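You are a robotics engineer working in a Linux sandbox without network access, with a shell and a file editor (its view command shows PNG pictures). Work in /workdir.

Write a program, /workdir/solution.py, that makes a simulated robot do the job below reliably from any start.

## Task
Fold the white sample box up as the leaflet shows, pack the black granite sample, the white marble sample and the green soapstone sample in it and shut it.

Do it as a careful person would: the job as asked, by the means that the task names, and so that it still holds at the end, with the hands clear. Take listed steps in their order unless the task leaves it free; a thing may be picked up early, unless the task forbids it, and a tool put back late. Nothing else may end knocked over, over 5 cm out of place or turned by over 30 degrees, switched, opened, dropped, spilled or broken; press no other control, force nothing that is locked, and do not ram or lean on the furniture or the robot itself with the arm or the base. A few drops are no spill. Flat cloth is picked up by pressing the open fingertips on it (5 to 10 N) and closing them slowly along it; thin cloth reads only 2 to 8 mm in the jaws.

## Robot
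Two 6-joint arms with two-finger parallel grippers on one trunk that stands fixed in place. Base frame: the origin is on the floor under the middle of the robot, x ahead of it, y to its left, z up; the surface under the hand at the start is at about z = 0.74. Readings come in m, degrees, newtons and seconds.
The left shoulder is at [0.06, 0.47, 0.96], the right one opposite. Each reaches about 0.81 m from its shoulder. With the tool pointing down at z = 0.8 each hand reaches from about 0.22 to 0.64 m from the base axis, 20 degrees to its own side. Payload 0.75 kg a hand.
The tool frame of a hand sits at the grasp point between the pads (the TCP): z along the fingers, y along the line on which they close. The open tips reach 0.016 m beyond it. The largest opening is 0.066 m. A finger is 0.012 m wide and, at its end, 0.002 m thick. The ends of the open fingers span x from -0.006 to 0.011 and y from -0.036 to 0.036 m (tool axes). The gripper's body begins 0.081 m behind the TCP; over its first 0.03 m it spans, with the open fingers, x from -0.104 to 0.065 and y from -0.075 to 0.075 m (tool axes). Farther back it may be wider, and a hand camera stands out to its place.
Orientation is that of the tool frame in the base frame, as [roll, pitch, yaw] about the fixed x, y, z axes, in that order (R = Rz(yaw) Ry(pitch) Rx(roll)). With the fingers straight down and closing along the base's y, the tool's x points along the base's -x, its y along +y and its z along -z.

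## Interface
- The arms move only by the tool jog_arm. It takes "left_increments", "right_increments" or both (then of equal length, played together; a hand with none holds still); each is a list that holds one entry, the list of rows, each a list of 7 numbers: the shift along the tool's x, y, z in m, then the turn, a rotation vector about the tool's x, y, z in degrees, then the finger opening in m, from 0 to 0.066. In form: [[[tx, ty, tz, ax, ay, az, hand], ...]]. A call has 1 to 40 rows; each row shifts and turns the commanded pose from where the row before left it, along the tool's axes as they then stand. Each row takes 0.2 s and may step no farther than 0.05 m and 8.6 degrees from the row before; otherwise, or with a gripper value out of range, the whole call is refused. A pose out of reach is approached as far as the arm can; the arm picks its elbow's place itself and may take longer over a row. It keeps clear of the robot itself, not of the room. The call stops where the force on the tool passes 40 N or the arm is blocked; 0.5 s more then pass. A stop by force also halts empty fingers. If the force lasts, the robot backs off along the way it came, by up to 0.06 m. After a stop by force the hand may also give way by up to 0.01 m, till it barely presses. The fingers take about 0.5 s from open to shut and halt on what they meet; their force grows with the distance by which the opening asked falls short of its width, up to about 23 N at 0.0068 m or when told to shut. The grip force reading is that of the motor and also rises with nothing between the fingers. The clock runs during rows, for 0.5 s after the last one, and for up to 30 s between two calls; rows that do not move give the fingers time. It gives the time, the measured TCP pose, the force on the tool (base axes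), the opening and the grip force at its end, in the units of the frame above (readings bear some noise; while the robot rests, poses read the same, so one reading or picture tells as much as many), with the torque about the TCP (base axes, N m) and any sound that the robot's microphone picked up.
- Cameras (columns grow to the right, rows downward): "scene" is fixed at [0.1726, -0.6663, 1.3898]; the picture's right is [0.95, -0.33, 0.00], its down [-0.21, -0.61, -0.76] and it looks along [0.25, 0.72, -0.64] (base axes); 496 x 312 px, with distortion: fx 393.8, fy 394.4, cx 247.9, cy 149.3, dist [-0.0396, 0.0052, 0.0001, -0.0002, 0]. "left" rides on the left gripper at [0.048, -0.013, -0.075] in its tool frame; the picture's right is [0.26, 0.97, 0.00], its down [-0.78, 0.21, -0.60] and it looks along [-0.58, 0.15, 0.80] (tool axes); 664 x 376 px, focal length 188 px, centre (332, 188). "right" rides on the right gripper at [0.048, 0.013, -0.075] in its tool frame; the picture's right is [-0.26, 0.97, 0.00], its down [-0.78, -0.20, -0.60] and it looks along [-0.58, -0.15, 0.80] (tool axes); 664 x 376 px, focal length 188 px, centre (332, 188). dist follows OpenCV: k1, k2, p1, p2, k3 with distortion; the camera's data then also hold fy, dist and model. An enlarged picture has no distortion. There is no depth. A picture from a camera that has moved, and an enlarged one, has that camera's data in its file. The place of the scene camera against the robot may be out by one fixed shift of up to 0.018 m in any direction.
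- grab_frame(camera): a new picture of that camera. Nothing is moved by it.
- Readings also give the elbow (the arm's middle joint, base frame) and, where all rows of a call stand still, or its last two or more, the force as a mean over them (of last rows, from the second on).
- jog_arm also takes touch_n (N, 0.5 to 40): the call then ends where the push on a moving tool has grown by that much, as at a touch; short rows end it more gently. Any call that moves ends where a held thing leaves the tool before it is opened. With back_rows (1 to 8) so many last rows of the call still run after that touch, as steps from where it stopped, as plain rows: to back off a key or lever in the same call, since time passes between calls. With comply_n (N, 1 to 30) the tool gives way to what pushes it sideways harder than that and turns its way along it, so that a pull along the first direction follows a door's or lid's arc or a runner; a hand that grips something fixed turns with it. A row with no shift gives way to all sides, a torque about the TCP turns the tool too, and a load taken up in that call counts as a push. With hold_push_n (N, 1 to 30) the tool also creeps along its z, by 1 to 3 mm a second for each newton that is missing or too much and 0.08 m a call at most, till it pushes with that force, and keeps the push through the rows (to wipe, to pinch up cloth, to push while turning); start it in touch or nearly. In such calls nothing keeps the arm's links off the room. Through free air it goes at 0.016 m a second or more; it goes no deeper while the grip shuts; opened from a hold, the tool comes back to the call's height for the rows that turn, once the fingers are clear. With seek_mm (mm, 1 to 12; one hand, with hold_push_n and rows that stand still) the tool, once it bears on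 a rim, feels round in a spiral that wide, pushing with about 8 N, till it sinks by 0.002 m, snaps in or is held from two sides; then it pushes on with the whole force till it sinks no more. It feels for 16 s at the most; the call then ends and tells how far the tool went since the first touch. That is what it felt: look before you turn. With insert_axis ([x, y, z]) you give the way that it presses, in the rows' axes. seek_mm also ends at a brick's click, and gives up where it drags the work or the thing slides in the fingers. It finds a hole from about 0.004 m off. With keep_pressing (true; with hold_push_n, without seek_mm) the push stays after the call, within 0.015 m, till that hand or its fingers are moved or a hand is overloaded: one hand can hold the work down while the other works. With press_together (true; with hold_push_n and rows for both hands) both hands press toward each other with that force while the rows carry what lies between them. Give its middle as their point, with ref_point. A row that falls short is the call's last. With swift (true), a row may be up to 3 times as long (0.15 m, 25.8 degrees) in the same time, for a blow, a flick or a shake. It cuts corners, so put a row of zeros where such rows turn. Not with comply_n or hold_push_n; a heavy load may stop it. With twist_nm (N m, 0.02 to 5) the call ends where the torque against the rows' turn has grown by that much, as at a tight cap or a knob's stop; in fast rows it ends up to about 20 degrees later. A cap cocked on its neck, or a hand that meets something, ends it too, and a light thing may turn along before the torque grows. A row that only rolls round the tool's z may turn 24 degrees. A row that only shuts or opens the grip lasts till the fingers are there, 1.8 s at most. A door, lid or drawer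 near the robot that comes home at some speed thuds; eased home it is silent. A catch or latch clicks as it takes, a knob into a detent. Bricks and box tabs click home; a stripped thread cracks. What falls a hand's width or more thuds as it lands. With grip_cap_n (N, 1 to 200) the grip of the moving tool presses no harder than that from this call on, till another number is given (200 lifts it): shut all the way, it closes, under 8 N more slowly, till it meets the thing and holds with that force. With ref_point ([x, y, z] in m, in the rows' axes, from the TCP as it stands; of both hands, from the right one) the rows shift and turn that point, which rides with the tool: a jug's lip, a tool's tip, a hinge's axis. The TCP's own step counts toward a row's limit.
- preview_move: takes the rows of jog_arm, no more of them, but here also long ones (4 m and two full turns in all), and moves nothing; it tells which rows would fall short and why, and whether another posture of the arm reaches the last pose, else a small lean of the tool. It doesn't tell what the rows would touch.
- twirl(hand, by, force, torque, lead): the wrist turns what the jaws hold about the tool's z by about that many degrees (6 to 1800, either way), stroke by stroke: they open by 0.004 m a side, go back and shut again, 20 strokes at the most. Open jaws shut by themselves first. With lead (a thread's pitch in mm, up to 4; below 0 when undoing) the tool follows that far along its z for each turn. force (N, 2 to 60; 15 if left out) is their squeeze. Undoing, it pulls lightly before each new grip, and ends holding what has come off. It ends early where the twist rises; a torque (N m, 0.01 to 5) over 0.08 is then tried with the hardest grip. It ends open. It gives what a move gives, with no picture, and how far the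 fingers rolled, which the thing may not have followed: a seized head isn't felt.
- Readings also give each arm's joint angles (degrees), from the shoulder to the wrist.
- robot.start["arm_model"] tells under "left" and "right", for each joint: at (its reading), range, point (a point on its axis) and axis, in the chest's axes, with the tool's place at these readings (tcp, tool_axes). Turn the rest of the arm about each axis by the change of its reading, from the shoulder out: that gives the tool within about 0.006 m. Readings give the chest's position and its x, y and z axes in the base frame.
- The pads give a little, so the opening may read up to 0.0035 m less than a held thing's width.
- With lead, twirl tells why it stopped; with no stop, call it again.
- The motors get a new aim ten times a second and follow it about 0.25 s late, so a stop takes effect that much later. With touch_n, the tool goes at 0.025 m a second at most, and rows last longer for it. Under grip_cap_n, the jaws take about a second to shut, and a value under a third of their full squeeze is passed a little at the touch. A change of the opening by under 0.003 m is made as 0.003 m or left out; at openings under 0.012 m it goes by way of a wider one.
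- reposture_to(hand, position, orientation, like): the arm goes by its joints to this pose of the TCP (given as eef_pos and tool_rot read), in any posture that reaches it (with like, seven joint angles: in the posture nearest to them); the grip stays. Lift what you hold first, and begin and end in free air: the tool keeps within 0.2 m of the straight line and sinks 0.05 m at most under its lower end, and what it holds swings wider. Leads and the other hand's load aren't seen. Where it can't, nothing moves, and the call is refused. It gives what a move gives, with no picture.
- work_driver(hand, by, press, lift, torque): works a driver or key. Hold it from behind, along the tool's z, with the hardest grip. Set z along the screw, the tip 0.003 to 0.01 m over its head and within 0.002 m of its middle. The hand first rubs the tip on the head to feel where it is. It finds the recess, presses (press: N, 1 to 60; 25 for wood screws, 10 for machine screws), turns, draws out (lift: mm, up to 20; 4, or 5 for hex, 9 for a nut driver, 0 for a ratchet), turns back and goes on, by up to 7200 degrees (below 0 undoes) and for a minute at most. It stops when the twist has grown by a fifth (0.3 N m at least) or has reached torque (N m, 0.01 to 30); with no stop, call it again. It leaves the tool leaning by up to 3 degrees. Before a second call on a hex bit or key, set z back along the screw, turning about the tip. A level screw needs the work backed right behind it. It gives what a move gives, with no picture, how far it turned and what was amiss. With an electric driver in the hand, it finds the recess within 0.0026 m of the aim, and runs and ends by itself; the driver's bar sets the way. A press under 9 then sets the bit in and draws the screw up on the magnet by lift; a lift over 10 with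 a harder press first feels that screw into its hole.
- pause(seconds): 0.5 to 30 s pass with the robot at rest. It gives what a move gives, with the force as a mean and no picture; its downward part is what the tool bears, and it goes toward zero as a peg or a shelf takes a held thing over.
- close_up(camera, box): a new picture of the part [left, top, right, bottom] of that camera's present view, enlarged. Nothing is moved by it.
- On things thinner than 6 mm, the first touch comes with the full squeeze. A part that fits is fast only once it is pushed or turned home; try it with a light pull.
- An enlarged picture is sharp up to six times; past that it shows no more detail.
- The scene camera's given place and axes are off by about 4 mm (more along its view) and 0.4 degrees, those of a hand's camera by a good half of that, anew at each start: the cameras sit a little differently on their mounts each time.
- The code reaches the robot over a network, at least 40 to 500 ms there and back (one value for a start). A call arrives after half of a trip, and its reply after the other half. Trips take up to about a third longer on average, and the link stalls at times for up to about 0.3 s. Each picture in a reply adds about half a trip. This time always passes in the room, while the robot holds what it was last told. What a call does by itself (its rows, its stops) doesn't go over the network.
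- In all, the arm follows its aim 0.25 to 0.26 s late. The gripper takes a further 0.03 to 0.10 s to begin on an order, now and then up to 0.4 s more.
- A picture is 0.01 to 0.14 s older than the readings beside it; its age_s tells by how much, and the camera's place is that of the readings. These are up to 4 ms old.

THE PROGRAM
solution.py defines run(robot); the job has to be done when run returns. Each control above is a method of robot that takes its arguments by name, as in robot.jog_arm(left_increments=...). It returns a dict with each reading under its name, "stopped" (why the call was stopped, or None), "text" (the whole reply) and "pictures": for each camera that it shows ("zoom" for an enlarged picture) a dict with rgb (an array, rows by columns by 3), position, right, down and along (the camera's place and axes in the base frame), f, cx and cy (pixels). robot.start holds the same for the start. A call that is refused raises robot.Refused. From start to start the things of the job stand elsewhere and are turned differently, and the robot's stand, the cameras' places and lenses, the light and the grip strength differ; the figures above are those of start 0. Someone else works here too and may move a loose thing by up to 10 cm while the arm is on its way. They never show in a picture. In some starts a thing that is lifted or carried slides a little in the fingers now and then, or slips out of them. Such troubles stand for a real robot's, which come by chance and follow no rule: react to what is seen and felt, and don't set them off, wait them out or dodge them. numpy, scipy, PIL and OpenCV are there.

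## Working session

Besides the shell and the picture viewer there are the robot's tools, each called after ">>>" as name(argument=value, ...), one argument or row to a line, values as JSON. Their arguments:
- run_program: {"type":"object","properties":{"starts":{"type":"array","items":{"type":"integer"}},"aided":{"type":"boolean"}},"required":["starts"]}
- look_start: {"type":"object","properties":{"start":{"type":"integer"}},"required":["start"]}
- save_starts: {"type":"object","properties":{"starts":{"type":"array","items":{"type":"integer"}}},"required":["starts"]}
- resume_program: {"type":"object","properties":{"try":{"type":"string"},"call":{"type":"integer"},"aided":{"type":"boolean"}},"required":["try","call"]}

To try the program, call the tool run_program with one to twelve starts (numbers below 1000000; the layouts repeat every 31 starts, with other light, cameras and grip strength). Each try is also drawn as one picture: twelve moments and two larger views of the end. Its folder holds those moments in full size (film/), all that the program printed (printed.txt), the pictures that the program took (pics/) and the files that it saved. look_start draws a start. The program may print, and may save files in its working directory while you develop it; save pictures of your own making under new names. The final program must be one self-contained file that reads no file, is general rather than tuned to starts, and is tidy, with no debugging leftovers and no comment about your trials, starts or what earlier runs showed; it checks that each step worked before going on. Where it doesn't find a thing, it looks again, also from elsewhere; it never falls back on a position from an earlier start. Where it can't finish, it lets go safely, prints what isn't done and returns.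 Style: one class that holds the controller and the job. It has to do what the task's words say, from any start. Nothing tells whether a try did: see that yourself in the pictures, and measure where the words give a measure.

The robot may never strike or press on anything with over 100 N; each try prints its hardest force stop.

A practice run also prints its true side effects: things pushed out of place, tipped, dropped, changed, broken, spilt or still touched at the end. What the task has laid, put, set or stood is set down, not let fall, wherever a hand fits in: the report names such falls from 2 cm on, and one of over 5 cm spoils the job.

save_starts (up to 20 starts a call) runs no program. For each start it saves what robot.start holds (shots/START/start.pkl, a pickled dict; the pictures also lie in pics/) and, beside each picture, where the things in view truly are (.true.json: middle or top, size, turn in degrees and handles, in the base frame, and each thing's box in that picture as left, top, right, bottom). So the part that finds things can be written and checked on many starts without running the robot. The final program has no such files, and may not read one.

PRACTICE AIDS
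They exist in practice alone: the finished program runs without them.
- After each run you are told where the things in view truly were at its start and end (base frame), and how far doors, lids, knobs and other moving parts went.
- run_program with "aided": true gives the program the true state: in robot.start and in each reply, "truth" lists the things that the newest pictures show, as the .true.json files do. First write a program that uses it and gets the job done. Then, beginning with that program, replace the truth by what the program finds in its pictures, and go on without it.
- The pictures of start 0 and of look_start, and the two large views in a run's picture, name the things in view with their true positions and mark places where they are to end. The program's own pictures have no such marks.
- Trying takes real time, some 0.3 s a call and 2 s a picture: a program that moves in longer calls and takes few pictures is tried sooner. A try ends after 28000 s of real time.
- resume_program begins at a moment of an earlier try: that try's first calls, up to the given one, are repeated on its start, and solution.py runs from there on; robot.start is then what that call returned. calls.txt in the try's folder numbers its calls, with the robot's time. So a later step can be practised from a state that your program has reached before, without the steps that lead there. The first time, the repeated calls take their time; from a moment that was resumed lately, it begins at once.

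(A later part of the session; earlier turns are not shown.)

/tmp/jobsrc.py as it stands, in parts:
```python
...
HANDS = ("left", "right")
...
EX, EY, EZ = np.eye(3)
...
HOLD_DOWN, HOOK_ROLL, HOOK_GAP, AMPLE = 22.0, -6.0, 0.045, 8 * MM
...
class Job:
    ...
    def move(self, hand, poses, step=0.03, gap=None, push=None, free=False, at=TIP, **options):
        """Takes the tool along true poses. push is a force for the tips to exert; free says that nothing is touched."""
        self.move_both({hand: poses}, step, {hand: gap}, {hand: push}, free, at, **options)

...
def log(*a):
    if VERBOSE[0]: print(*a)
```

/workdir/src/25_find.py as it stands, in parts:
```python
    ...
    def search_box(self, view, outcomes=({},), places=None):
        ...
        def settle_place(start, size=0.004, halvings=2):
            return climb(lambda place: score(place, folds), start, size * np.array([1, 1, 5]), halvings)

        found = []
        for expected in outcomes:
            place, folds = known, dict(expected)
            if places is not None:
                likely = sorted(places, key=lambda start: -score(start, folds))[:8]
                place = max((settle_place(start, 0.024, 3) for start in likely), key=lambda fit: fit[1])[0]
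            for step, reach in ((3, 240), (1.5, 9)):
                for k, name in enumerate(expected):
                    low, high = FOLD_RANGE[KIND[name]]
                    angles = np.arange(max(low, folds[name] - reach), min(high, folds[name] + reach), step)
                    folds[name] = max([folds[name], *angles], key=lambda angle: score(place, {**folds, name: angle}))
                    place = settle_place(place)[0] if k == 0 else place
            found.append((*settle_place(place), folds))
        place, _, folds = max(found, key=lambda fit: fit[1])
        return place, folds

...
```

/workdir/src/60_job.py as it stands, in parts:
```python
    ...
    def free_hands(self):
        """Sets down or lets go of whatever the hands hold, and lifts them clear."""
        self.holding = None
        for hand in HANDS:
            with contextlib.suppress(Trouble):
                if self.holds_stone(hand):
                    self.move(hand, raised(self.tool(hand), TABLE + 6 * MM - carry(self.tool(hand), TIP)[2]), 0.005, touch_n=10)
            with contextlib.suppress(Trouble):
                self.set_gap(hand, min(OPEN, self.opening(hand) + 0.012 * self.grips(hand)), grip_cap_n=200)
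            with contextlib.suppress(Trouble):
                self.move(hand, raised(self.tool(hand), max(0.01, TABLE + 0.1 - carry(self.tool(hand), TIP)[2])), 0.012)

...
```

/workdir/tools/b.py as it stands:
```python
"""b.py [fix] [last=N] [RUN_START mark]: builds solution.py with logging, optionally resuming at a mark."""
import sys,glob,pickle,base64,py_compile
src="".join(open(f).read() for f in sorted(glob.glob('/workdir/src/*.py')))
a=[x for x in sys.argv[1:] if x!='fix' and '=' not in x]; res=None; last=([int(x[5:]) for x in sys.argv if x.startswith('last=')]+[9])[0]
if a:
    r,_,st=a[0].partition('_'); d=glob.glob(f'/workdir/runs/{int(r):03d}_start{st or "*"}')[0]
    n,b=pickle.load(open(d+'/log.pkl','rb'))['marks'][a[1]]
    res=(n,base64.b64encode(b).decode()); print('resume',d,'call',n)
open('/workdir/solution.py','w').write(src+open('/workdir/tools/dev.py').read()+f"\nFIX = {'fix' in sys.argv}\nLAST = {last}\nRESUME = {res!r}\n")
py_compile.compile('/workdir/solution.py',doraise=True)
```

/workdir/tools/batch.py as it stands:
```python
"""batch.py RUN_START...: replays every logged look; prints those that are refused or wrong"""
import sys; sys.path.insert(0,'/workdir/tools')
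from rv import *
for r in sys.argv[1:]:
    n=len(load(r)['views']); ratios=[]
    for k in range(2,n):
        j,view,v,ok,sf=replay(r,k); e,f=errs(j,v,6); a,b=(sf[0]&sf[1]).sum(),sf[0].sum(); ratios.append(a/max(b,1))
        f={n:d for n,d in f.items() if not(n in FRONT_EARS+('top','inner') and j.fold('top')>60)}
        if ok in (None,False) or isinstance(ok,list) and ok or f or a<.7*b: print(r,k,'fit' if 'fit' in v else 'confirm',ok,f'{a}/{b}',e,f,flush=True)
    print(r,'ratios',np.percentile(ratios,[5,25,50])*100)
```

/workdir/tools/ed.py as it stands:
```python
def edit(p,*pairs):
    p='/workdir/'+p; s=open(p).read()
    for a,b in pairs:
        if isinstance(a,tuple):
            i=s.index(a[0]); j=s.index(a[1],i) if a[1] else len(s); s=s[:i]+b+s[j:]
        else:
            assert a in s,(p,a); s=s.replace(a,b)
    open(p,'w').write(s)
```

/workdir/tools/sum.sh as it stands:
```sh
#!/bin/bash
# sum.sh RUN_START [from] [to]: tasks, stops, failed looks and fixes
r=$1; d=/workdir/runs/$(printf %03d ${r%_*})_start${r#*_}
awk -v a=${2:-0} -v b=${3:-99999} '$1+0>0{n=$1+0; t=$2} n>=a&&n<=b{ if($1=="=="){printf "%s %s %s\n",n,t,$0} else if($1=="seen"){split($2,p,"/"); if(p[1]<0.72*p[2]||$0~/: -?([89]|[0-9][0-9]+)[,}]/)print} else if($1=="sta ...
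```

View /tmp/m.png

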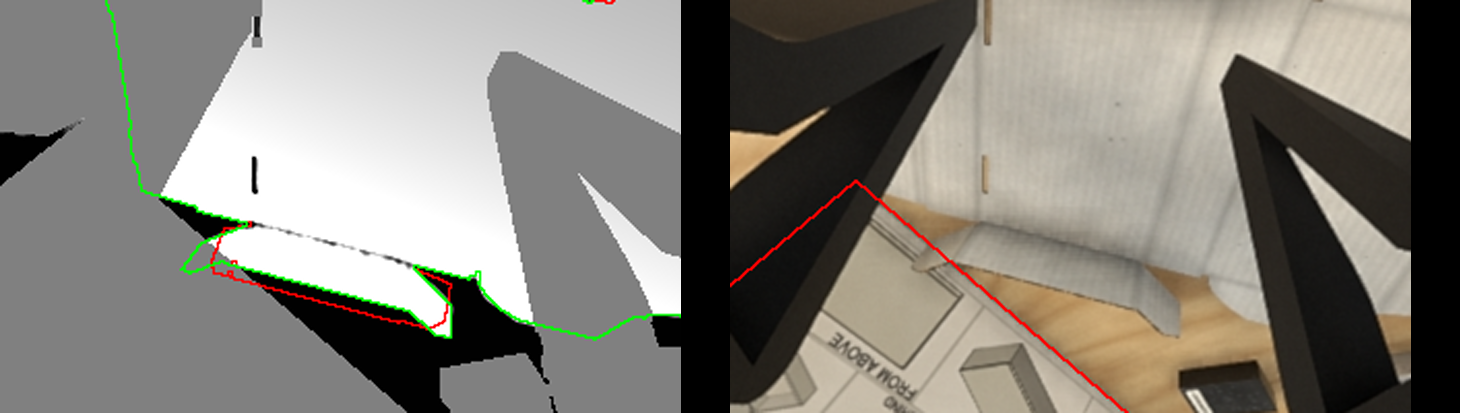

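```bash
cd /workdir; python3 - <<'E'
import sys; sys.path.insert(0,'tools')
from ed import edit
edit('src/25_find.py',("            for step, reach in ((3, 240), (1.5, 9)):\n                for k, name in enumerate(expected):","            for step, reach in ((3, 240), (3, 30), (1.5, 6)):\n                place = settle_place(place)[0]\n                for name in expected:"),
("                    place = settle_place(place)[0] if k == 0 else place\n",""))
edit('src/60_job.py',('''        self.holding = None
        for hand in HANDS:
''','''        (holder, hold), self.holding = self.holding or (None, None), None
        if holder:
            with contextlib.suppress(Trouble):
                self.move(holder, [hold] * 2, push=-HOLD_DOWN * EZ)
        for hand in sorted(HANDS, key=lambda h: h == holder):
'''))
E
python3 tools/b.py fix; (python3 tools/batch.py 48_2 > /tmp/b1.txt 2>&1 & python3 tools/fake.py 9; wait); cut -c1-150 /tmp/b1.txt | head -8; (python3 tools/fake.py 2 & python3 tools/fake.py 4; wait)
```

```text
The box is folded, packed and shut.
9 cpu 102 t 866 moves 6 drags 0 tight [-14.0, 0.4, -9.6, 0.4]
48_2 16 fit True 198/221 [-2.8 -9.3 -0.5] {'front earL': 22, 'back earL': 22}
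48_2 17 confirm [] 89/91 [-3.1 -8.1 -0.4] {'front earR': -12}
48_2 19 confirm [] 33/34 [ 2.8 -5.7  0.3] {'front earR': -12}
48_2 29 fit True 140/156 [ 2.1 -5.1 -0.3] {'front': 9}
48_2 31 confirm [] 90/93 [ 0.9 -3.7 -1. ] {'front earR': -9}
48_2 32 confirm [] 60/63 [-1.4 -6.1 -0.9] {'front earR': -9}
48_2 34 confirm [] 35/52 [ 1.7 -4.3 -0.2] {}
48_2 38 confirm ['front'] 26/45 [-0.3  1.5 -1.3] {}
The box is folded, packed and shut.
2 cpu 139 t 897 moves 5 drags 0 tight [0.5, -4.6, -0.5]
The box is folded, packed and shut.
4 cpu 146 t 846 moves 5 drags 0 tight [-10.2, 0.6, -8.4, -2.6, 1.9]
```

>>> run_program(
  starts=[0,2,4,9],
  aided=true,
)

```text
start 0: the program ran to its end; ended at 692 s after 239 calls; force stops 2, the hardest at 40 N; side effects: none; picture: runs/049_start0/film.png
truly, at the start (base frame, m): white sample box middle [0.371, 0.058, 0.741], turned -141.0 degrees; black granite sample middle [0.372, 0.325, 0.749], turned -87.0 degrees; white sample box inside top [0.372, 0.057, 0.743], turned -141.0 degrees; white marble sample middle [0.488, 0.417, 0.749], turned -115.0 degrees; green soapstone sample middle [0.522, -0.314, 0.749], turned -177.0 degrees; white sample box right back ear middle [0.326, -0.099, 0.741], turned to 0.0 degrees (shut 90.0, open 0.0); white sample box back wall middle [0.431, -0.015, 0.741], turned to -0.0 degrees (shut 90.0, open 0.0); white sample box right side middle [0.267, -0.026, 0.741], turned to 0.0 degrees (shut 90.0, open 0.0); white sample box right lid wing middle [0.392, -0.164, 0.741], turned to 0.0 degrees (shut 90.0, open 0.0); white sample box lid middle [0.487, -0.084, 0.741], turned to -0.0 degrees (shut 90.0, open 0.0); white sample box right front ear middle [0.206, 0.049,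 0.741], turned to -0.0 degrees (shut 90.0, open 0.0); white sample box front wall middle [0.312, 0.132, 0.741], turned to -0.0 degrees (shut 90.0, open 0.0); white sample box left front ear middle [0.414, 0.218, 0.741], turned to -0.0 degrees (shut 90.0, open 0.0); white sample box wall top middle [0.295, 0.152, 0.741], turned to -0.0 degrees (shut 90.0, open 0.0); white sample box left back ear middle [0.534, 0.07, 0.741], turned to 0.0 degrees (shut 90.0, open 0.0); white sample box left side middle [0.475, 0.143, 0.741], turned to 0.0 degrees (shut 90.0, open 0.0)
truly, at the end (base frame, m): white sample box middle [0.377, 0.022, 0.742], turned 158.0 degrees; black granite sample middle [0.372, 0.325, 0.749], turned -87.0 degrees; white sample box inside top [0.376, 0.021, 0.743], turned 158.0 degrees; green soapstone sample middle [0.522, -0.314, 0.749], turned -177.0 degrees; white sample box lid flap middle [0.276, -0.226, 0.742], turned to 0.1 degrees (shut 90.0, open 0.0); white sample box inner wall middle [0.42, 0.128, 0.801], turned to 11.9 degrees (shut 90.0, open 0.0); white sample box left lid wing middle [0.422, -0.197, 0.742], turned to 0.1 degrees (shut 90.0, open 0.0); white sample box right front ear middle [0.324, 0.122, 0.768], turned to 81.7 degrees (shut 90.0, open 0.0); white sample box lid middle [0.308, -0.147, 0.742], turned to -0.1 degrees (shut 90.0, open 0.0); white sample box wall top middle [0.416, 0.118, 0.779], turned to 4.2 degrees (shut 90.0, open 0.0); white sample box front wall middle [0.409, 0.102, 0.759], turned to 49.6 degrees (shut 90.0, open 0.0); white sample box left back ear middle [0.437, -0.075, 0.769], turned to 92.1 degrees (shut 90.0, open 0.0); white sample box right side middle [0.27, 0.066, 0.764], turned to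 81.7 degrees (shut 90.0, open 0.0); white sample box back wall middle [0.341, -0.065, 0.742], turned to 0.0 degrees (shut 90.0, open 0.0); white sample box right lid wing middle [0.192, -0.103, 0.742], turned to 1.4 degrees (shut 90.0, open 0.0); white sample box left front ear middle [0.488, 0.057, 0.77], turned to 78.1 degrees (shut 90.0, open 0.0)
truly, parts that move: white sample box right back ear turns from 90 (shut) to 0 (open) degrees: 0 at the start, -46.1 to 172 on the way, 92.1 at the end; white sample box back wall turns from 90 (shut) to 0 (open) degrees: -0 at the start, -0.2 to 3.2 on the way, 0 at the end; white sample box right side turns from 90 (shut) to 0 (open) degrees: 0 at the start, 0 to 151 on the way, 81.7 at the end; white sample box right lid wing turns from 90 (shut) to 0 (open) degrees: 0 at the start, 0 to 1.9 on the way, 1.4 at the end; white sample box lid turns from 90 (shut) to 0 (open) degrees: -0 at the start, -0.2 to 0.1 on the way, -0.1 at the end; white sample box right front ear turns from 90 (shut) to 0 (open) degrees: -0 at the start, -46.1 to 159.7 on the way, 81.7 at the end; white sample box front wall turns from 90 (shut) to 0 (open) degrees: -0 at the start, -0.1 to 91.2 on the way, 49.6 at the end; white sample box left front ear turns from 90 (shut) to 0 (open) degrees: -0 at the start, -27.4 to 153.1 on the way, 78.1 at the end
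Not done: lock the front wall, fold the wings and the flap, pack the samples, shut the lid (the hands have no room to work on the box).

start 2: the program ran to its end; ended at 896 s after 341 calls; force stops 7, the hardest at 40 N; side effects: none; picture: runs/049_start2/film.png
truly, at the start (base frame, m): white sample box middle [0.309, -0.001, 0.741], turned 21.0 degrees; black granite sample middle [0.498, 0.301, 0.749], turned 74.0 degrees; white sample box inside top [0.308, 0.001, 0.743], turned 21.0 degrees; white marble sample middle [0.339, 0.364, 0.749], turned -108.0 degrees; green soapstone sample middle [0.312, -0.403, 0.749], turned -26.0 degrees; white sample box right lid wing middle [0.356, 0.218, 0.741], turned to 0.0 degrees (shut 90.0, open 0.0); white sample box right back ear middle [0.399, 0.135, 0.741], turned to 0.0 degrees (shut 90.0, open 0.0); white sample box lid middle [0.242, 0.17, 0.741], turned to -0.0 degrees (shut 90.0, open 0.0); white sample box back wall middle [0.274, 0.087, 0.741], turned to -0.0 degrees (shut 90.0, open 0.0); white sample box front wall middle [0.343, -0.089, 0.741], turned to -0.0 degrees (shut 90.0, open 0.0); white sample box left front ear middle [0.219, -0.14, 0.741], turned to -0.0 degrees (shut 90.0, open 0.0); white sample box lid flap middle [0.211, 0.249, 0.741], turned to 0.0 degrees (shut 90.0, open 0.0); white sample box wall top middle [0.352, -0.113, 0.741], turned to -0.0 degrees (shut 90.0, open 0.0); white sample box right side middle [0.434, 0.048, 0.741], turned to 0.0 degrees (shut 90.0, open 0.0); white sample box inner wall middle [0.362, -0.136, 0.741], turned to -0.0 degrees (shut 90.0, open 0.0); white sample box left side middle [0.184, -0.05, 0.741], turned to 0.0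 degrees (shut 90.0, open 0.0)
truly, at the end (base frame, m): white sample box middle [0.404, -0.041, 0.742], turned 5.0 degrees; black granite sample middle [0.498, 0.301, 0.749], turned 74.0 degrees; white sample box inside top [0.404, -0.039, 0.743], turned 5.0 degrees; white marble sample middle [0.339, 0.364, 0.749], turned -108.0 degrees; green soapstone sample middle [0.312, -0.403, 0.749], turned -26.0 degrees; white sample box lid flap middle [0.379, 0.226, 0.742], turned to 0.0 degrees (shut 90.0, open 0.0); white sample box wall top middle [0.413, -0.14, 0.78], turned to 46.5 degrees (shut 90.0, open 0.0); white sample box inner wall middle [0.411, -0.12, 0.792], turned to 57.5 degrees (shut 90.0, open 0.0); white sample box left front ear middle [0.324, -0.121, 0.768], turned to 81.7 degrees (shut 90.0, open 0.0); white sample box lid middle [0.387, 0.142, 0.742], turned to -0.1 degrees (shut 90.0, open 0.0); white sample box front wall middle [0.412, -0.126, 0.759], turned to 50.3 degrees (shut 90.0, open 0.0); white sample box left lid wing middle [0.263, 0.133, 0.742], turned to 0.8 degrees (shut 90.0, open 0.0); white sample box right lid wing middle [0.51, 0.156, 0.742], turned to 0.1 degrees (shut 90.0, open 0.0); white sample box right front ear middle [0.499, -0.107, 0.769], turned to 77.4 degrees (shut 90.0, open 0.0); white sample box left side middle [0.289, -0.051, 0.764], turned to 80.9 degrees (shut 90.0, open 0.0); white sample box back wall middle [0.395, 0.053, 0.742], turned to 0.0 degrees (shut 90.0, open 0.0)
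truly, parts that move: white sample box right lid wing turns from 90 (shut) to 0 (open) degrees: 0 at the start, 0 to 0.1 on the way, 0.1 at the end; white sample box right back ear turns from 90 (shut) to 0 (open) degrees: 0 at the start, -28.6 to 172 on the way, 91.7 at the end; white sample box lid turns from 90 (shut) to 0 (open) degrees: -0 at the start, -0.1 to 0.2 on the way, -0.1 at the end; white sample box back wall turns from 90 (shut) to 0 (open) degrees: -0 at the start, -0.3 to 0.8 on the way, 0 at the end; white sample box front wall turns from 90 (shut) to 0 (open) degrees: -0 at the start, -0.1 to 92.9 on the way, 50.3 at the end; white sample box left front ear turns from 90 (shut) to 0 (open) degrees: -0 at the start, -58.1 to 160 on the way, 81.7 at the end; white sample box lid flap turns from 90 (shut) to 0 (open) degrees: 0 at the start, 0 to 0 on the way, 0 at the end; white sample box wall top turns from 90 (shut) to 0 (open) degrees: -0 at the start, -0 to 97.7 on the way, 46.5 at the end
FIX 222 [ 1.  -5.5 -0.2] {'top': 15, 'inner': -16}
FIX 250 [ 1.6 -3.8 -0.5] {'front earR': 10, 'sideL': 9}
FIX 305 [ 1.6 -3.7 -0. ] {'sideL': 9}
FIX 333 [ 0.8 -3.3 -0.1] {'sideL': 9}
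Not done: lock the front wall, fold the wings and the flap, pack the samples, shut the lid (failed to tuck the inner wall down).

start 4: the program ran to its end; ended at 973 s after 351 calls; force stops 6, the hardest at 40 N; side effects: none; picture: runs/049_start4/film.png
truly, at the start (base frame, m): white sample box middle [0.307, 0.164, 0.741], turned 171.0 degrees; black granite sample middle [0.288, 0.415, 0.749], turned 166.0 degrees; white sample box inside top [0.307, 0.163, 0.743], turned 171.0 degrees; white marble sample middle [0.405, 0.419, 0.749], turned -119.0 degrees; green soapstone sample middle [0.328, -0.227, 0.749], turned 1.0 degrees; white sample box back wall middle [0.293, 0.071, 0.741], turned to -0.0 degrees (shut 90.0, open 0.0); white sample box lid middle [0.28, -0.017, 0.741], turned to -0.0 degrees (shut 90.0, open 0.0); white sample box left back ear middle [0.426, 0.052, 0.741], turned to 0.0 degrees (shut 90.0, open 0.0); white sample box left lid wing middle [0.402, -0.038, 0.741], turned to 0.0 degrees (shut 90.0, open 0.0); white sample box lid flap middle [0.267, -0.101, 0.741], turned to 0.0 degrees (shut 90.0, open 0.0); white sample box left side middle [0.44, 0.144, 0.741], turned to 0.0 degrees (shut 90.0, open 0.0); white sample box front wall middle [0.321, 0.258, 0.741], turned to -0.0 degrees (shut 90.0, open 0.0); white sample box wall top middle [0.325, 0.283, 0.741], turned to -0.0 degrees (shut 90.0, open 0.0); white sample box inner wall middle [0.329, 0.308, 0.741], turned to 0.0 degrees (shut 90.0, open 0.0); white sample box left front ear middle [0.454, 0.24, 0.741], turned to -0.0 degrees (shut 90.0, open 0.0); leaflet middle [0.637, 0.223, 0.873], turned -82.0 degrees
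truly, at the end (base frame, m): white sample box middle [0.396, 0.138, 0.742], turned -179.0 degrees; black granite sample middle [0.288, 0.415, 0.749], turned 166.0 degrees; white sample box inside top [0.396, 0.136, 0.743], turned -179.0 degrees; white marble sample middle [0.405, 0.419, 0.749], turned -119.0 degrees; green soapstone sample middle [0.355, -0.305, 0.749], turned 6.0 degrees; white sample box inner wall middle [0.394, 0.218, 0.794], turned to 43.6 degrees (shut 90.0, open 0.0); white sample box wall top middle [0.393, 0.237, 0.78], turned to 54.5 degrees (shut 90.0, open 0.0); white sample box right front ear middle [0.307, 0.209, 0.768], turned to 81.3 degrees (shut 90.0, open 0.0); white sample box front wall middle [0.394, 0.224, 0.759], turned to 50.5 degrees (shut 90.0, open 0.0); white sample box left front ear middle [0.482, 0.211, 0.769], turned to 83.6 degrees (shut 90.0, open 0.0); white sample box right side middle [0.28, 0.135, 0.764], turned to 80.6 degrees (shut 90.0, open 0.0); white sample box lid flap middle [0.402, -0.13, 0.742], turned to 0.1 degrees (shut 90.0, open 0.0); white sample box right back ear middle [0.307, 0.068, 0.768], turned to 91.1 degrees (shut 90.0, open 0.0); white sample box left side middle [0.512, 0.141, 0.764], turned to 78.8 degrees (shut 90.0, open 0.0); leaflet middle [0.637, 0.223, 0.873], turned -82.0 degrees; white sample box right lid wing middle [0.276, -0.051, 0.742], turned to 1.2 degrees (shut 90.0, open 0.0)
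truly, parts that move: white sample box back wall turns from 90 (shut) to 0 (open) degrees: -0 at the start, -0.2 to 0.3 on the way, -0 at the end; white sample box lid turns from 90 (shut) to 0 (open) degrees: -0 at the start, -0.3 to 0.1 on the way, 0 at the end; white sample box left back ear turns from 90 (shut) to 0 (open) degrees: 0 at the start, -32.4 to 172 on the way, 89.9 at the end; white sample box left lid wing turns from 90 (shut) to 0 (open) degrees: 0 at the start, 0 to 0.4 on the way, 0.4 at the end; white sample box lid flap turns from 90 (shut) to 0 (open) degrees: 0 at the start, 0 to 0.1 on the way, 0.1 at the end; white sample box left side turns from 90 (shut) to 0 (open) degrees: 0 at the start, 0 to 148.8 on the way, 78.8 at the end; white sample box front wall turns from 90 (shut) to 0 (open) degrees: -0 at the start, -0.1 to 91.4 on the way, 50.5 at the end; white sample box wall top turns from 90 (shut) to 0 (open) degrees: -0 at the start, -0 to 97.8 on the way, 54.5 at the end
FIX 225 [-2.4 -3.1  0.5] {'front': 9, 'top': -33}
FIX 252 [-2.  -1.   0.1] {'top': 15, 'inner': -9}
Not done: lock the front wall, fold the wings and the flap, pack the samples, shut the lid (failed to tuck the inner wall down).

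start 9: the program ran to its end; ended at 874 s after 350 calls; force stops 7, the hardest at 40 N; side effects: none; picture: runs/049_start9/film.png
truly, at the start (base frame, m): white sample box middle [0.417, 0.181, 0.741], turned 170.0 degrees; black granite sample middle [0.429, 0.393, 0.749], turned 86.0 degrees; white sample box inside top [0.417, 0.179, 0.743], turned 170.0 degrees; white marble sample middle [0.576, 0.423, 0.749], turned 166.0 degrees; green soapstone sample middle [0.381, -0.205, 0.749], turned 68.0 degrees; white sample box right lid wing middle [0.263, 0.019, 0.741], turned to 0.0 degrees (shut 90.0, open 0.0); white sample box right back ear middle [0.269, 0.111, 0.741], turned to 0.0 degrees (shut 90.0, open 0.0); white sample box lid middle [0.386, 0.0, 0.741], turned to -0.0 degrees (shut 90.0, open 0.0); white sample box back wall middle [0.401, 0.088, 0.741], turned to -0.0 degrees (shut 90.0, open 0.0); white sample box lid flap middle [0.372, -0.083, 0.741], turned to 0.0 degrees (shut 90.0, open 0.0); white sample box right side middle [0.285, 0.204, 0.741], turned to 0.0 degrees (shut 90.0, open 0.0); white sample box inner wall middle [0.441, 0.324, 0.741], turned to 0.0 degrees (shut 90.0, open 0.0); white sample box wall top middle [0.437, 0.3, 0.741], turned to -0.0 degrees (shut 90.0, open 0.0); white sample box front wall middle [0.433, 0.274, 0.741], turned to -0.0 degrees (shut 90.0, open 0.0); white sample box left lid wing middle [0.508, -0.023, 0.741], turned to 0.0 degrees (shut 90.0, open 0.0); white sample box right front ear middle [0.301, 0.299, 0.741], turned to -0.0 degrees (shut 90.0, open 0.0)
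truly, at the end (base frame, m): white sample box middle [0.429, 0.146, 0.742], turned -173.0 degrees; black granite sample middle [0.429, 0.393, 0.749], turned 86.0 degrees; white sample box inside top [0.429, 0.144, 0.743], turned -173.0 degrees; white marble sample middle [0.576, 0.423, 0.749], turned 166.0 degrees; green soapstone sample middle [0.381, -0.205, 0.749], turned 68.0 degrees; white sample box wall top middle [0.417, 0.245, 0.779], turned to 52.6 degrees (shut 90.0, open 0.0); white sample box inner wall middle [0.419, 0.224, 0.79], turned to 57.7 degrees (shut 90.0, open 0.0); white sample box right front ear middle [0.334, 0.207, 0.768], turned to 82.2 degrees (shut 90.0, open 0.0); white sample box front wall middle [0.419, 0.232, 0.759], turned to 49.6 degrees (shut 90.0, open 0.0); white sample box right side middle [0.314, 0.132, 0.764], turned to 81.3 degrees (shut 90.0, open 0.0); white sample box left front ear middle [0.506, 0.228, 0.768], turned to 80.4 degrees (shut 90.0, open 0.0); white sample box lid flap middle [0.46, -0.12, 0.742], turned to 0.1 degrees (shut 90.0, open 0.0); white sample box right back ear middle [0.347, 0.068, 0.768], turned to 90.5 degrees (shut 90.0, open 0.0); white sample box left side middle [0.542, 0.159, 0.764], turned to 82.0 degrees (shut 90.0, open 0.0); white sample box right lid wing middle [0.327, -0.053, 0.742], turned to 1.1 degrees (shut 90.0, open 0.0); white sample box left back ear middle [0.525, 0.088, 0.767], turned to 89.7 degrees (shut 90.0, open 0.0)
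truly, parts that move: white sample box right lid wing turns from 90 (shut) to 0 (open) degrees: 0 at the start, 0 to 1.1 on the way, 1.1 at the end; white sample box right back ear turns from 90 (shut) to 0 (open) degrees: 0 at the start, -47.4 to 172 on the way, 90.5 at the end; white sample box lid turns from 90 (shut) to 0 (open) degrees: -0 at the start, -0.2 to 0.2 on the way, -0 at the end; white sample box back wall turns from 90 (shut) to 0 (open) degrees: -0 at the start, -0.4 to 1 on the way, 0 at the end; white sample box lid flap turns from 90 (shut) to 0 (open) degrees: 0 at the start, 0 to 0.1 on the way, 0.1 at the end; white sample box right side turns from 90 (shut) to 0 (open) degrees: 0 at the start, 0 to 151.2 on the way, 81.3 at the end; white sample box inner wall turns from 90 (shut) to 0 (open) degrees: 0 at the start, 0 to 110.1 on the way, 57.7 at the end; white sample box wall top turns from 90 (shut) to 0 (open) degrees: -0 at the start, -0 to 97.8 on the way, 52.6 at the end
FIX 234 [ 0.5 -4.6 -0.2] {'top': 17, 'inner': -17, 'sideR': 9}
Not done: lock the front wall, fold the wings and the flap, pack the samples, shut the lid (failed to tuck the inner wall down).
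```

```bash
cd /workdir; cat > tools/win.sh <<'E'
#!/bin/bash
# win.sh RUN_START from to [pattern]
r=$1; d=/workdir/runs/$(printf %03d ${r%_*})_start${r#*_}
awk -v a=$2 -v b=$3 '$1+0>0{n=$1+0} n>=a&&n<=b' $d/log.txt | grep -E "${4:-.}" | grep -vE "^MARK|worth|folds|^[0-9]+ t[0-9]+ *$" | sed -E "s/^([0-9]+) t[0-9]+ [a-zA-Z_<>]+:[0-9]+ /\1 /; s/ \(the readings.*//; s/; the commanded.*//; s/stopped in row ([0-9]+) \(([a-z]+) hand\): the/\2 r\1/; s/on the tool passed its limit //; s/front ear/fe/g; s/back ear/be/g; s/False False//; s/  */ /g; s/'//g" | cut -c1-160
E
chmod +x tools/win.sh; tools/win.sh 49_2 200 250 "tuck|seat|^==|UPSET|!!"; echo; tools/win.sh 49_9 212 232 "tuck|seat|^==|UPSET|!!"; echo; tools/win.sh 49_4 205 225 "tuck|seat|^==|UPSET|!!"
```

```text
200 tuck R tip 21,-161,56 miss 1,1,3 F 2,0,3 g44.4 
201 tuck R tip 16,-65,58 miss -4,1,-2 F -8,-8,7 g44.1 front=91.2 top=31.0 inner=26.9 sideR=74.6 feR=100.4 feL=103.0 box 397,-47,7 
202 tuck R tip 21,-69,14 miss 1,-4,2 F -9,-2,6 g40.3 front=89.2 top=97.7 inner=59.4 sideR=90.2 feR=90.0 feL=89.6 
203 tuck R tip 20,-65,4 miss -0,2,-1 F -7,-1,7 g37.1 top=96.8 inner=61.4 box 397,-48,6 
204 tuck R tip 19,-63,4 miss -1,3,-1 F -5,-3,2 g28.4 box 397,-51,5 
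205 tuck R tip 19,-65,4 miss -1,2,-1 F 2,2,5 g20.6 top=82.6 inner=82.6 sideR=88.6 
206 tuck R tip 20,-67,4 miss -0,-0,-1 F -2,0,6 g14.2 top=71.3 inner=102.1 box 397,-50,5 
207 tuck R tip 20,-68,4 miss 0,-1,-1 F -4,-3,4 g8.4 front=90.4 top=69.8 inner=110.3 box 397,-49,6 
208 tuck R tip 20,-68,4 miss 0,-1,-1 F -4,-3,5 g8.4 
209 seat R tip 20,-66,10 miss 0,1,-6 F 5,6,-8 g16.2 front=89.1 top=72.6 inner=99.4 sideL=91.9 box 397,-50,5 tilt3 
210 set_gap R tip 20,-66,11 miss 0,1,-5 F 7,8,-0 g15.1 inner=100.7 
211 seat R tip 20,-66,5 miss 0,1,-2 F -0,-0,2 g14.8 top=71.7 sideL=91.1 box 397,-50,5 tilt1 
212 seat R tip 20,-67,4 miss -0,0,-4 F 2,2,10 g14.8 box 397,-50,5 
213 seat R tip 20,-67,3 miss 0,0,-5 F 3,3,13 g14.5 
214 set_gap R tip 20,-67,3 miss 0,0,-5 F 4,5,12 g14.5 
215 tuck R tip 25,-54,13 miss 5,-7,0 F -11,-12,3 g66.1 front=70.8 top=52.3 inner=57.5 sideR=84.4 feR=86.6 sideL=90.2 feL=88.6 box 397,-49,6 
216 tuck R tip 21,-49,90 miss 1,-2,-5 F 2,2,-6 g65.8 front=50.6 inner=56.6 sideR=80.8 feR=79.8 feL=87.1 
217 let_go L tip -110,-0,5 miss -1,3,-5 F 3,-5,1 g2.3 top=51.4 box 396,-49,6 
219 let_go L tip -110,-1,60 miss -1,2,-7 F -0,0,-5 g49.6 
== tuck the inner wall down 1
226 clamp R tip 112,4,9 miss 1,-0,-0 F -2,-3,2 g59.7 
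227 clamp R tip 110,3,4 miss -1,-2,-6 F 16,12,-0 g1.7 front=49.3 sideR=89.2 feR=86.4 box 397,-48,6 
228 clamp R tip 110,3,3 miss -1,-2,-3 F -4,-3,21 g1.7 
229 let_go R tip 111,4,6 miss -0,-1,-3 F -6,-4,-2 g1.7 box 398,-47,6 
231 let_go R tip 110,1,56 miss -2,-3,-10 F -1,-1,-6 g49.9 
234 clamp L tip -112,-3,9 miss -0,1,-2 F -4,7,4 g59.7 
235 clamp L tip -110,-5,11 miss 1,-1,0 F 1,-0,-0 g1.7 sideL=89.3 feL=86.5 box 400,-48,6 
236 clamp L tip -109,-4,11 miss 2,-0,4 F 2,-1,26 g1.7 box 400,-47,6 
238 set_up right 
239 tuck R tip 20,-106,50 miss -0,0,4 F 2,1,3 g44.1 
240 tuck R tip 21,-71,36 miss 1,-10,1 F -8,-6,13 g44.4 front=71.9 top=59.6 inner=59.8 sideR=92.1 feR=104.9 feL=88.5 
241 tuck R tip 24,-65,38 miss 4,0,26 F -21,-13,30 g40.9 front=75.8 top=49.3 inner=70.7 
242 tuck R tip 24,-62,39 miss 4,5,35 F 7,5,4 g37.4 front=78.5 top=41.9 inner=77.8 box 401,-46,6 !! right r3 force at 40 N
UPSET in stroke
== tuck the inner wall down 2

212 tuck L tip -20,-162,55 miss 0,2,4 F -0,1,4 g43.8 
213 tuck L tip -18,-64,59 miss 2,2,-1 F 8,-10,5 g43.5 front=91.3 top=34.7 inner=24.6 feR=104.8 sideL=74.3 feL=102.3 box 420,151,186 
214 tuck L tip -22,-68,14 miss -2,-3,2 F 7,-1,7 g39.9 front=88.5 top=97.8 inner=55.5 sideR=90.2 feR=89.5 sideL=90.2 feL=89.5 
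215 tuck L tip -21,-66,4 miss -1,0,-1 F 5,-0,6 g36.6 inner=61.1 box 420,152,187 
216 tuck L tip -20,-63,4 miss -0,3,-0 F 4,-4,2 g28.2 top=96.8 inner=58.5 box 420,154,188 
217 tuck L tip -21,-64,5 miss -1,3,-0 F 4,-2,5 g23.7 top=91.1 inner=69.6 sideL=89.3 
218 tuck L tip -22,-67,5 miss -2,-0,-0 F 7,-6,4 g14.4 top=71.5 inner=101.5 sideL=88.3 box 420,153,187 
219 tuck L tip -22,-68,5 miss -2,-1,-0 F -2,2,5 g8.7 front=90.4 top=70.0 inner=110.1 box 420,151,187 
220 tuck L tip -22,-68,5 miss -2,-1,-0 F -1,1,7 g8.4 
221 seat L tip -22,-65,13 miss -2,2,-3 F -1,2,-9 g16.2 front=89.1 top=72.8 inner=99.0 back=1.0 sideR=91.9 box 420,151,187 tilt4 
222 set_gap L tip -22,-65,13 miss -2,2,-3 F -6,6,-8 g15.6 
223 seat L tip -21,-66,8 miss -1,1,-0 F 0,0,4 g15.3 inner=99.9 back=0.1 box 420,152,187 tilt1 
224 seat L tip -21,-67,5 miss -1,0,-3 F 1,1,7 g15.0 sideR=90.8 box 419,152,187 
225 seat L tip -21,-67,3 miss -1,0,-5 F -2,4,11 g15.0 
226 set_gap L tip -21,-67,3 miss -1,0,-5 F -3,5,11 g15.0 
227 tuck L tip -26,-54,14 miss -6,-7,1 F 7,-9,4 g63.9 front=72.3 top=52.4 inner=57.2 sideL=84.4 feL=86.8 
228 tuck L tip -22,-48,94 miss -2,-1,-1 F -0,0,-5 g63.6 front=49.7 inner=56.3 feR=87.2 wingR=1.0 sideL=80.5 feL=79.3 box 420,152,187 
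229 let_go R tip 114,-1,6 miss 3,3,-4 F 2,3,-2 g1.8 box 419,151,187 
231 let_go R tip 114,1,52 miss 3,5,-14 F -0,-0,-5 g49.8 

205 clamp R tip 109,-5,12 miss -2,-1,1 F 3,5,-0 g2.1 sideR=89.1 feR=85.5 box 401,151,179 
206 clamp R tip 108,-4,11 miss -3,-0,5 F -8,-14,25 g2.0 
208 set_up left 
209 tuck L tip -22,-160,58 miss -2,2,6 F -2,1,4 g43.5 
210 tuck L tip -17,-66,59 miss 3,0,-1 F 7,-9,6 g43.0 front=91.4 top=32.4 inner=25.4 feR=107.8 sideL=78.0 feL=96.4 box 400,151,179 
211 tuck L tip -21,-68,13 miss -1,-3,1 F 3,0,7 g41.2 front=90.1 top=97.8 inner=54.2 sideR=90.0 feR=89.7 sideL=90.3 feL=91.4 box 400,150,179 
212 tuck L tip -19,-67,4 miss 1,-0,-1 F 6,0,8 g37.1 top=96.9 inner=59.5 feL=89.6 box 400,151,180 
213 tuck L tip -19,-63,4 miss 1,4,-1 F 4,-1,3 g28.7 front=89.2 inner=58.0 box 400,153,180 
214 tuck L tip -19,-64,3 miss 1,3,-1 F -1,2,3 g24.4 top=94.5 inner=64.8 box 400,152,180 
215 tuck L tip -19,-64,3 miss 1,3,-2 F -1,2,4 g23.7 top=91.9 inner=68.4 
216 tuck L tip -19,-65,3 miss 1,2,-2 F 2,2,5 g21.1 top=84.7 inner=79.4 sideL=89.2 
217 tuck L tip -19,-67,4 miss 1,0,-1 F 4,0,6 g18.5 top=78.6 inner=89.1 
218 tuck L tip -22,-53,13 miss -2,-6,0 F 9,-9,4 g64.7 front=76.3 top=52.2 inner=42.4 feR=88.6 sideL=80.2 feL=90.6 box 400,151,180 
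219 tuck L tip -19,-47,91 miss 1,-0,-4 F -0,0,-6 g64.1 front=50.3 top=51.0 sideR=88.7 feR=86.1 sideL=78.8 feL=83.6 
220 let_go R tip 112,-7,16 miss 0,-3,6 F 5,15,2 g2.0 box 398,154,180 tilt1 
222 let_go R tip 114,-2,58 miss 2,1,-9 F -1,-3,-5 g50.3 
== tuck the inner wall down 1
```

```bash
cd /workdir; tools/win.sh 49_0 190 240 "choose|station|^==|UPSET|!!|amiss|seen"; for s in 0 2 4 9; do echo "#### $s"; tools/sum.sh 49_$s 17 200; done
```

```text
 choose right (-40, -18, 1, 0) room 7.1 
 seen 71/74 v29 [-3.3 -1.2 -0.3] {}
 choose left (-20, 18, 1) room 3.2 
 seen 44/55 v30 [-3.5 -3.7 0. ] {feR: -5}
207 tuck L tip -35,-86,48 miss -19,-21,34 F -10,2,3 g44.3 front=91.1 inner=12.2 sideR=88.4 feR=102.9 box 387,44,164 !! left r9 force at 40 N
UPSET in stroke
 seen 232/238 v31 [-0.6 2.2 -0.2] {}
 amiss []
== tuck the inner wall down 1
 station [377.4 27.2 157.8] [377.4 27.2 157.8] 2.94 2.94
 choose right (0, 27, -1, 0) room 12.2 
 seen 69/70 v32 [-2.7 -1.7 -0.9] {}
 choose right (-40, -18, 1, 0) room 11.4 
 seen 54/63 v33 [-2. -1.2 -0.6] {}
 choose left (20, 9, 1) room -11.0 
#### 0
42 t114 == place the box 0; 43 t116 sideR 0;
66 hook R tip 70,22,21 miss 2,2,10 F -4,-1,4 g21.6 sideR=151.0 front earR=-46.1 back earR=-46.1 box 370,59,220 !! right force at 40 N
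74 t196 == place the box 0;
 station [364.2 59.9 220.2] [420. 50. 180.] -2.94 2.38
84 t236 front earR 0; 98 t281 front earL 0; 114 t331 back earL 0;
 station [420.6 50.1 180.2] [380. 50. 166.] -14.00 0.30
138 t407 back earR 0; 152 t445 inner 0; 185 t543 == tuck the inner wall down 0;
#### 2
40 t110 == place the box 0;
 station [307.3 -6.7 21.2] [400. 0. 35.] -5.00 1.68
52 t149 sideL 0;
74 hook R tip -69,-24,19 miss -1,1,8 F 1,1,2 g20.3 sideL=153.9 front earL=-58.1 back earL=-58.1 box 398,5,35 !! right force at 40 N
82 t222 == place the box 0;
 station [396.7 1.7 34.5] [400. -50. 7.] -2.96 2.43
93 t269 front earR 0; 106 t302 front earL 0; 121 t348 back earL 0; 136 t397 back earR 0; 150 t432 inner 0; 182 t513 == tuck the inner wall down 0;
#### 4
42 t104 == place the box 0;
 station [303.7 162.3 172.1] [400. 0. 208.] -5.00 0.97
54 t145 sideR 0;
78 hook R tip 69,-7,23 miss 1,-3,11 F 4,0,1 g33.3 sideR=145.5 front earR=-31.2 back earR=-31.1 box 403,5,206 !! right force at 40 N
86 t221 == place the box 0;
 station [402.6 6.9 206.1] [320. 150. 145.] 1.43 1.70
 seen 178/214 v15 [-0.9 -0.5 0.7] {back earR: -28}
97 t270 front earR 0; 111 t312 front earL 0; 126 t353 back earL 0; 141 t394 back earR 0;
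 station [330.8 143.9 150. ] [400. 150. 180.] -14.05 0.23
165 t459 inner 0; 190 t527 == tuck the inner wall down 0;
#### 9
39 t96 == place the box 0;
 station [414.3 179.7 171.5] [440. 150. 173.] 1.71 1.76
51 t134 sideR 0;
76 hook L tip 67,7,21 miss -1,3,10 F -1,2,4 g21.3 sideR=151.2 front earR=-47.5 back earR=-47.4 box 443,155,173 !! left force at 40 N
84 t211 == place the box 0; 85 t214 front earR 0; 100 t277 front earL 0; 111 t306 back earL 0;
 station [442.5 149.7 172.3] [380. 150. 152.] -14.00 0.26
135 t373 back earR 0;
 station [381.6 149.4 152.5] [460. 150. 166.] -8.72 0.26
159 t438 inner 0; 184 t501 == tuck the inner wall down 0;
 station [459.5 147.7 165.9] [420. 150. 187.] 1.84 2.65
```

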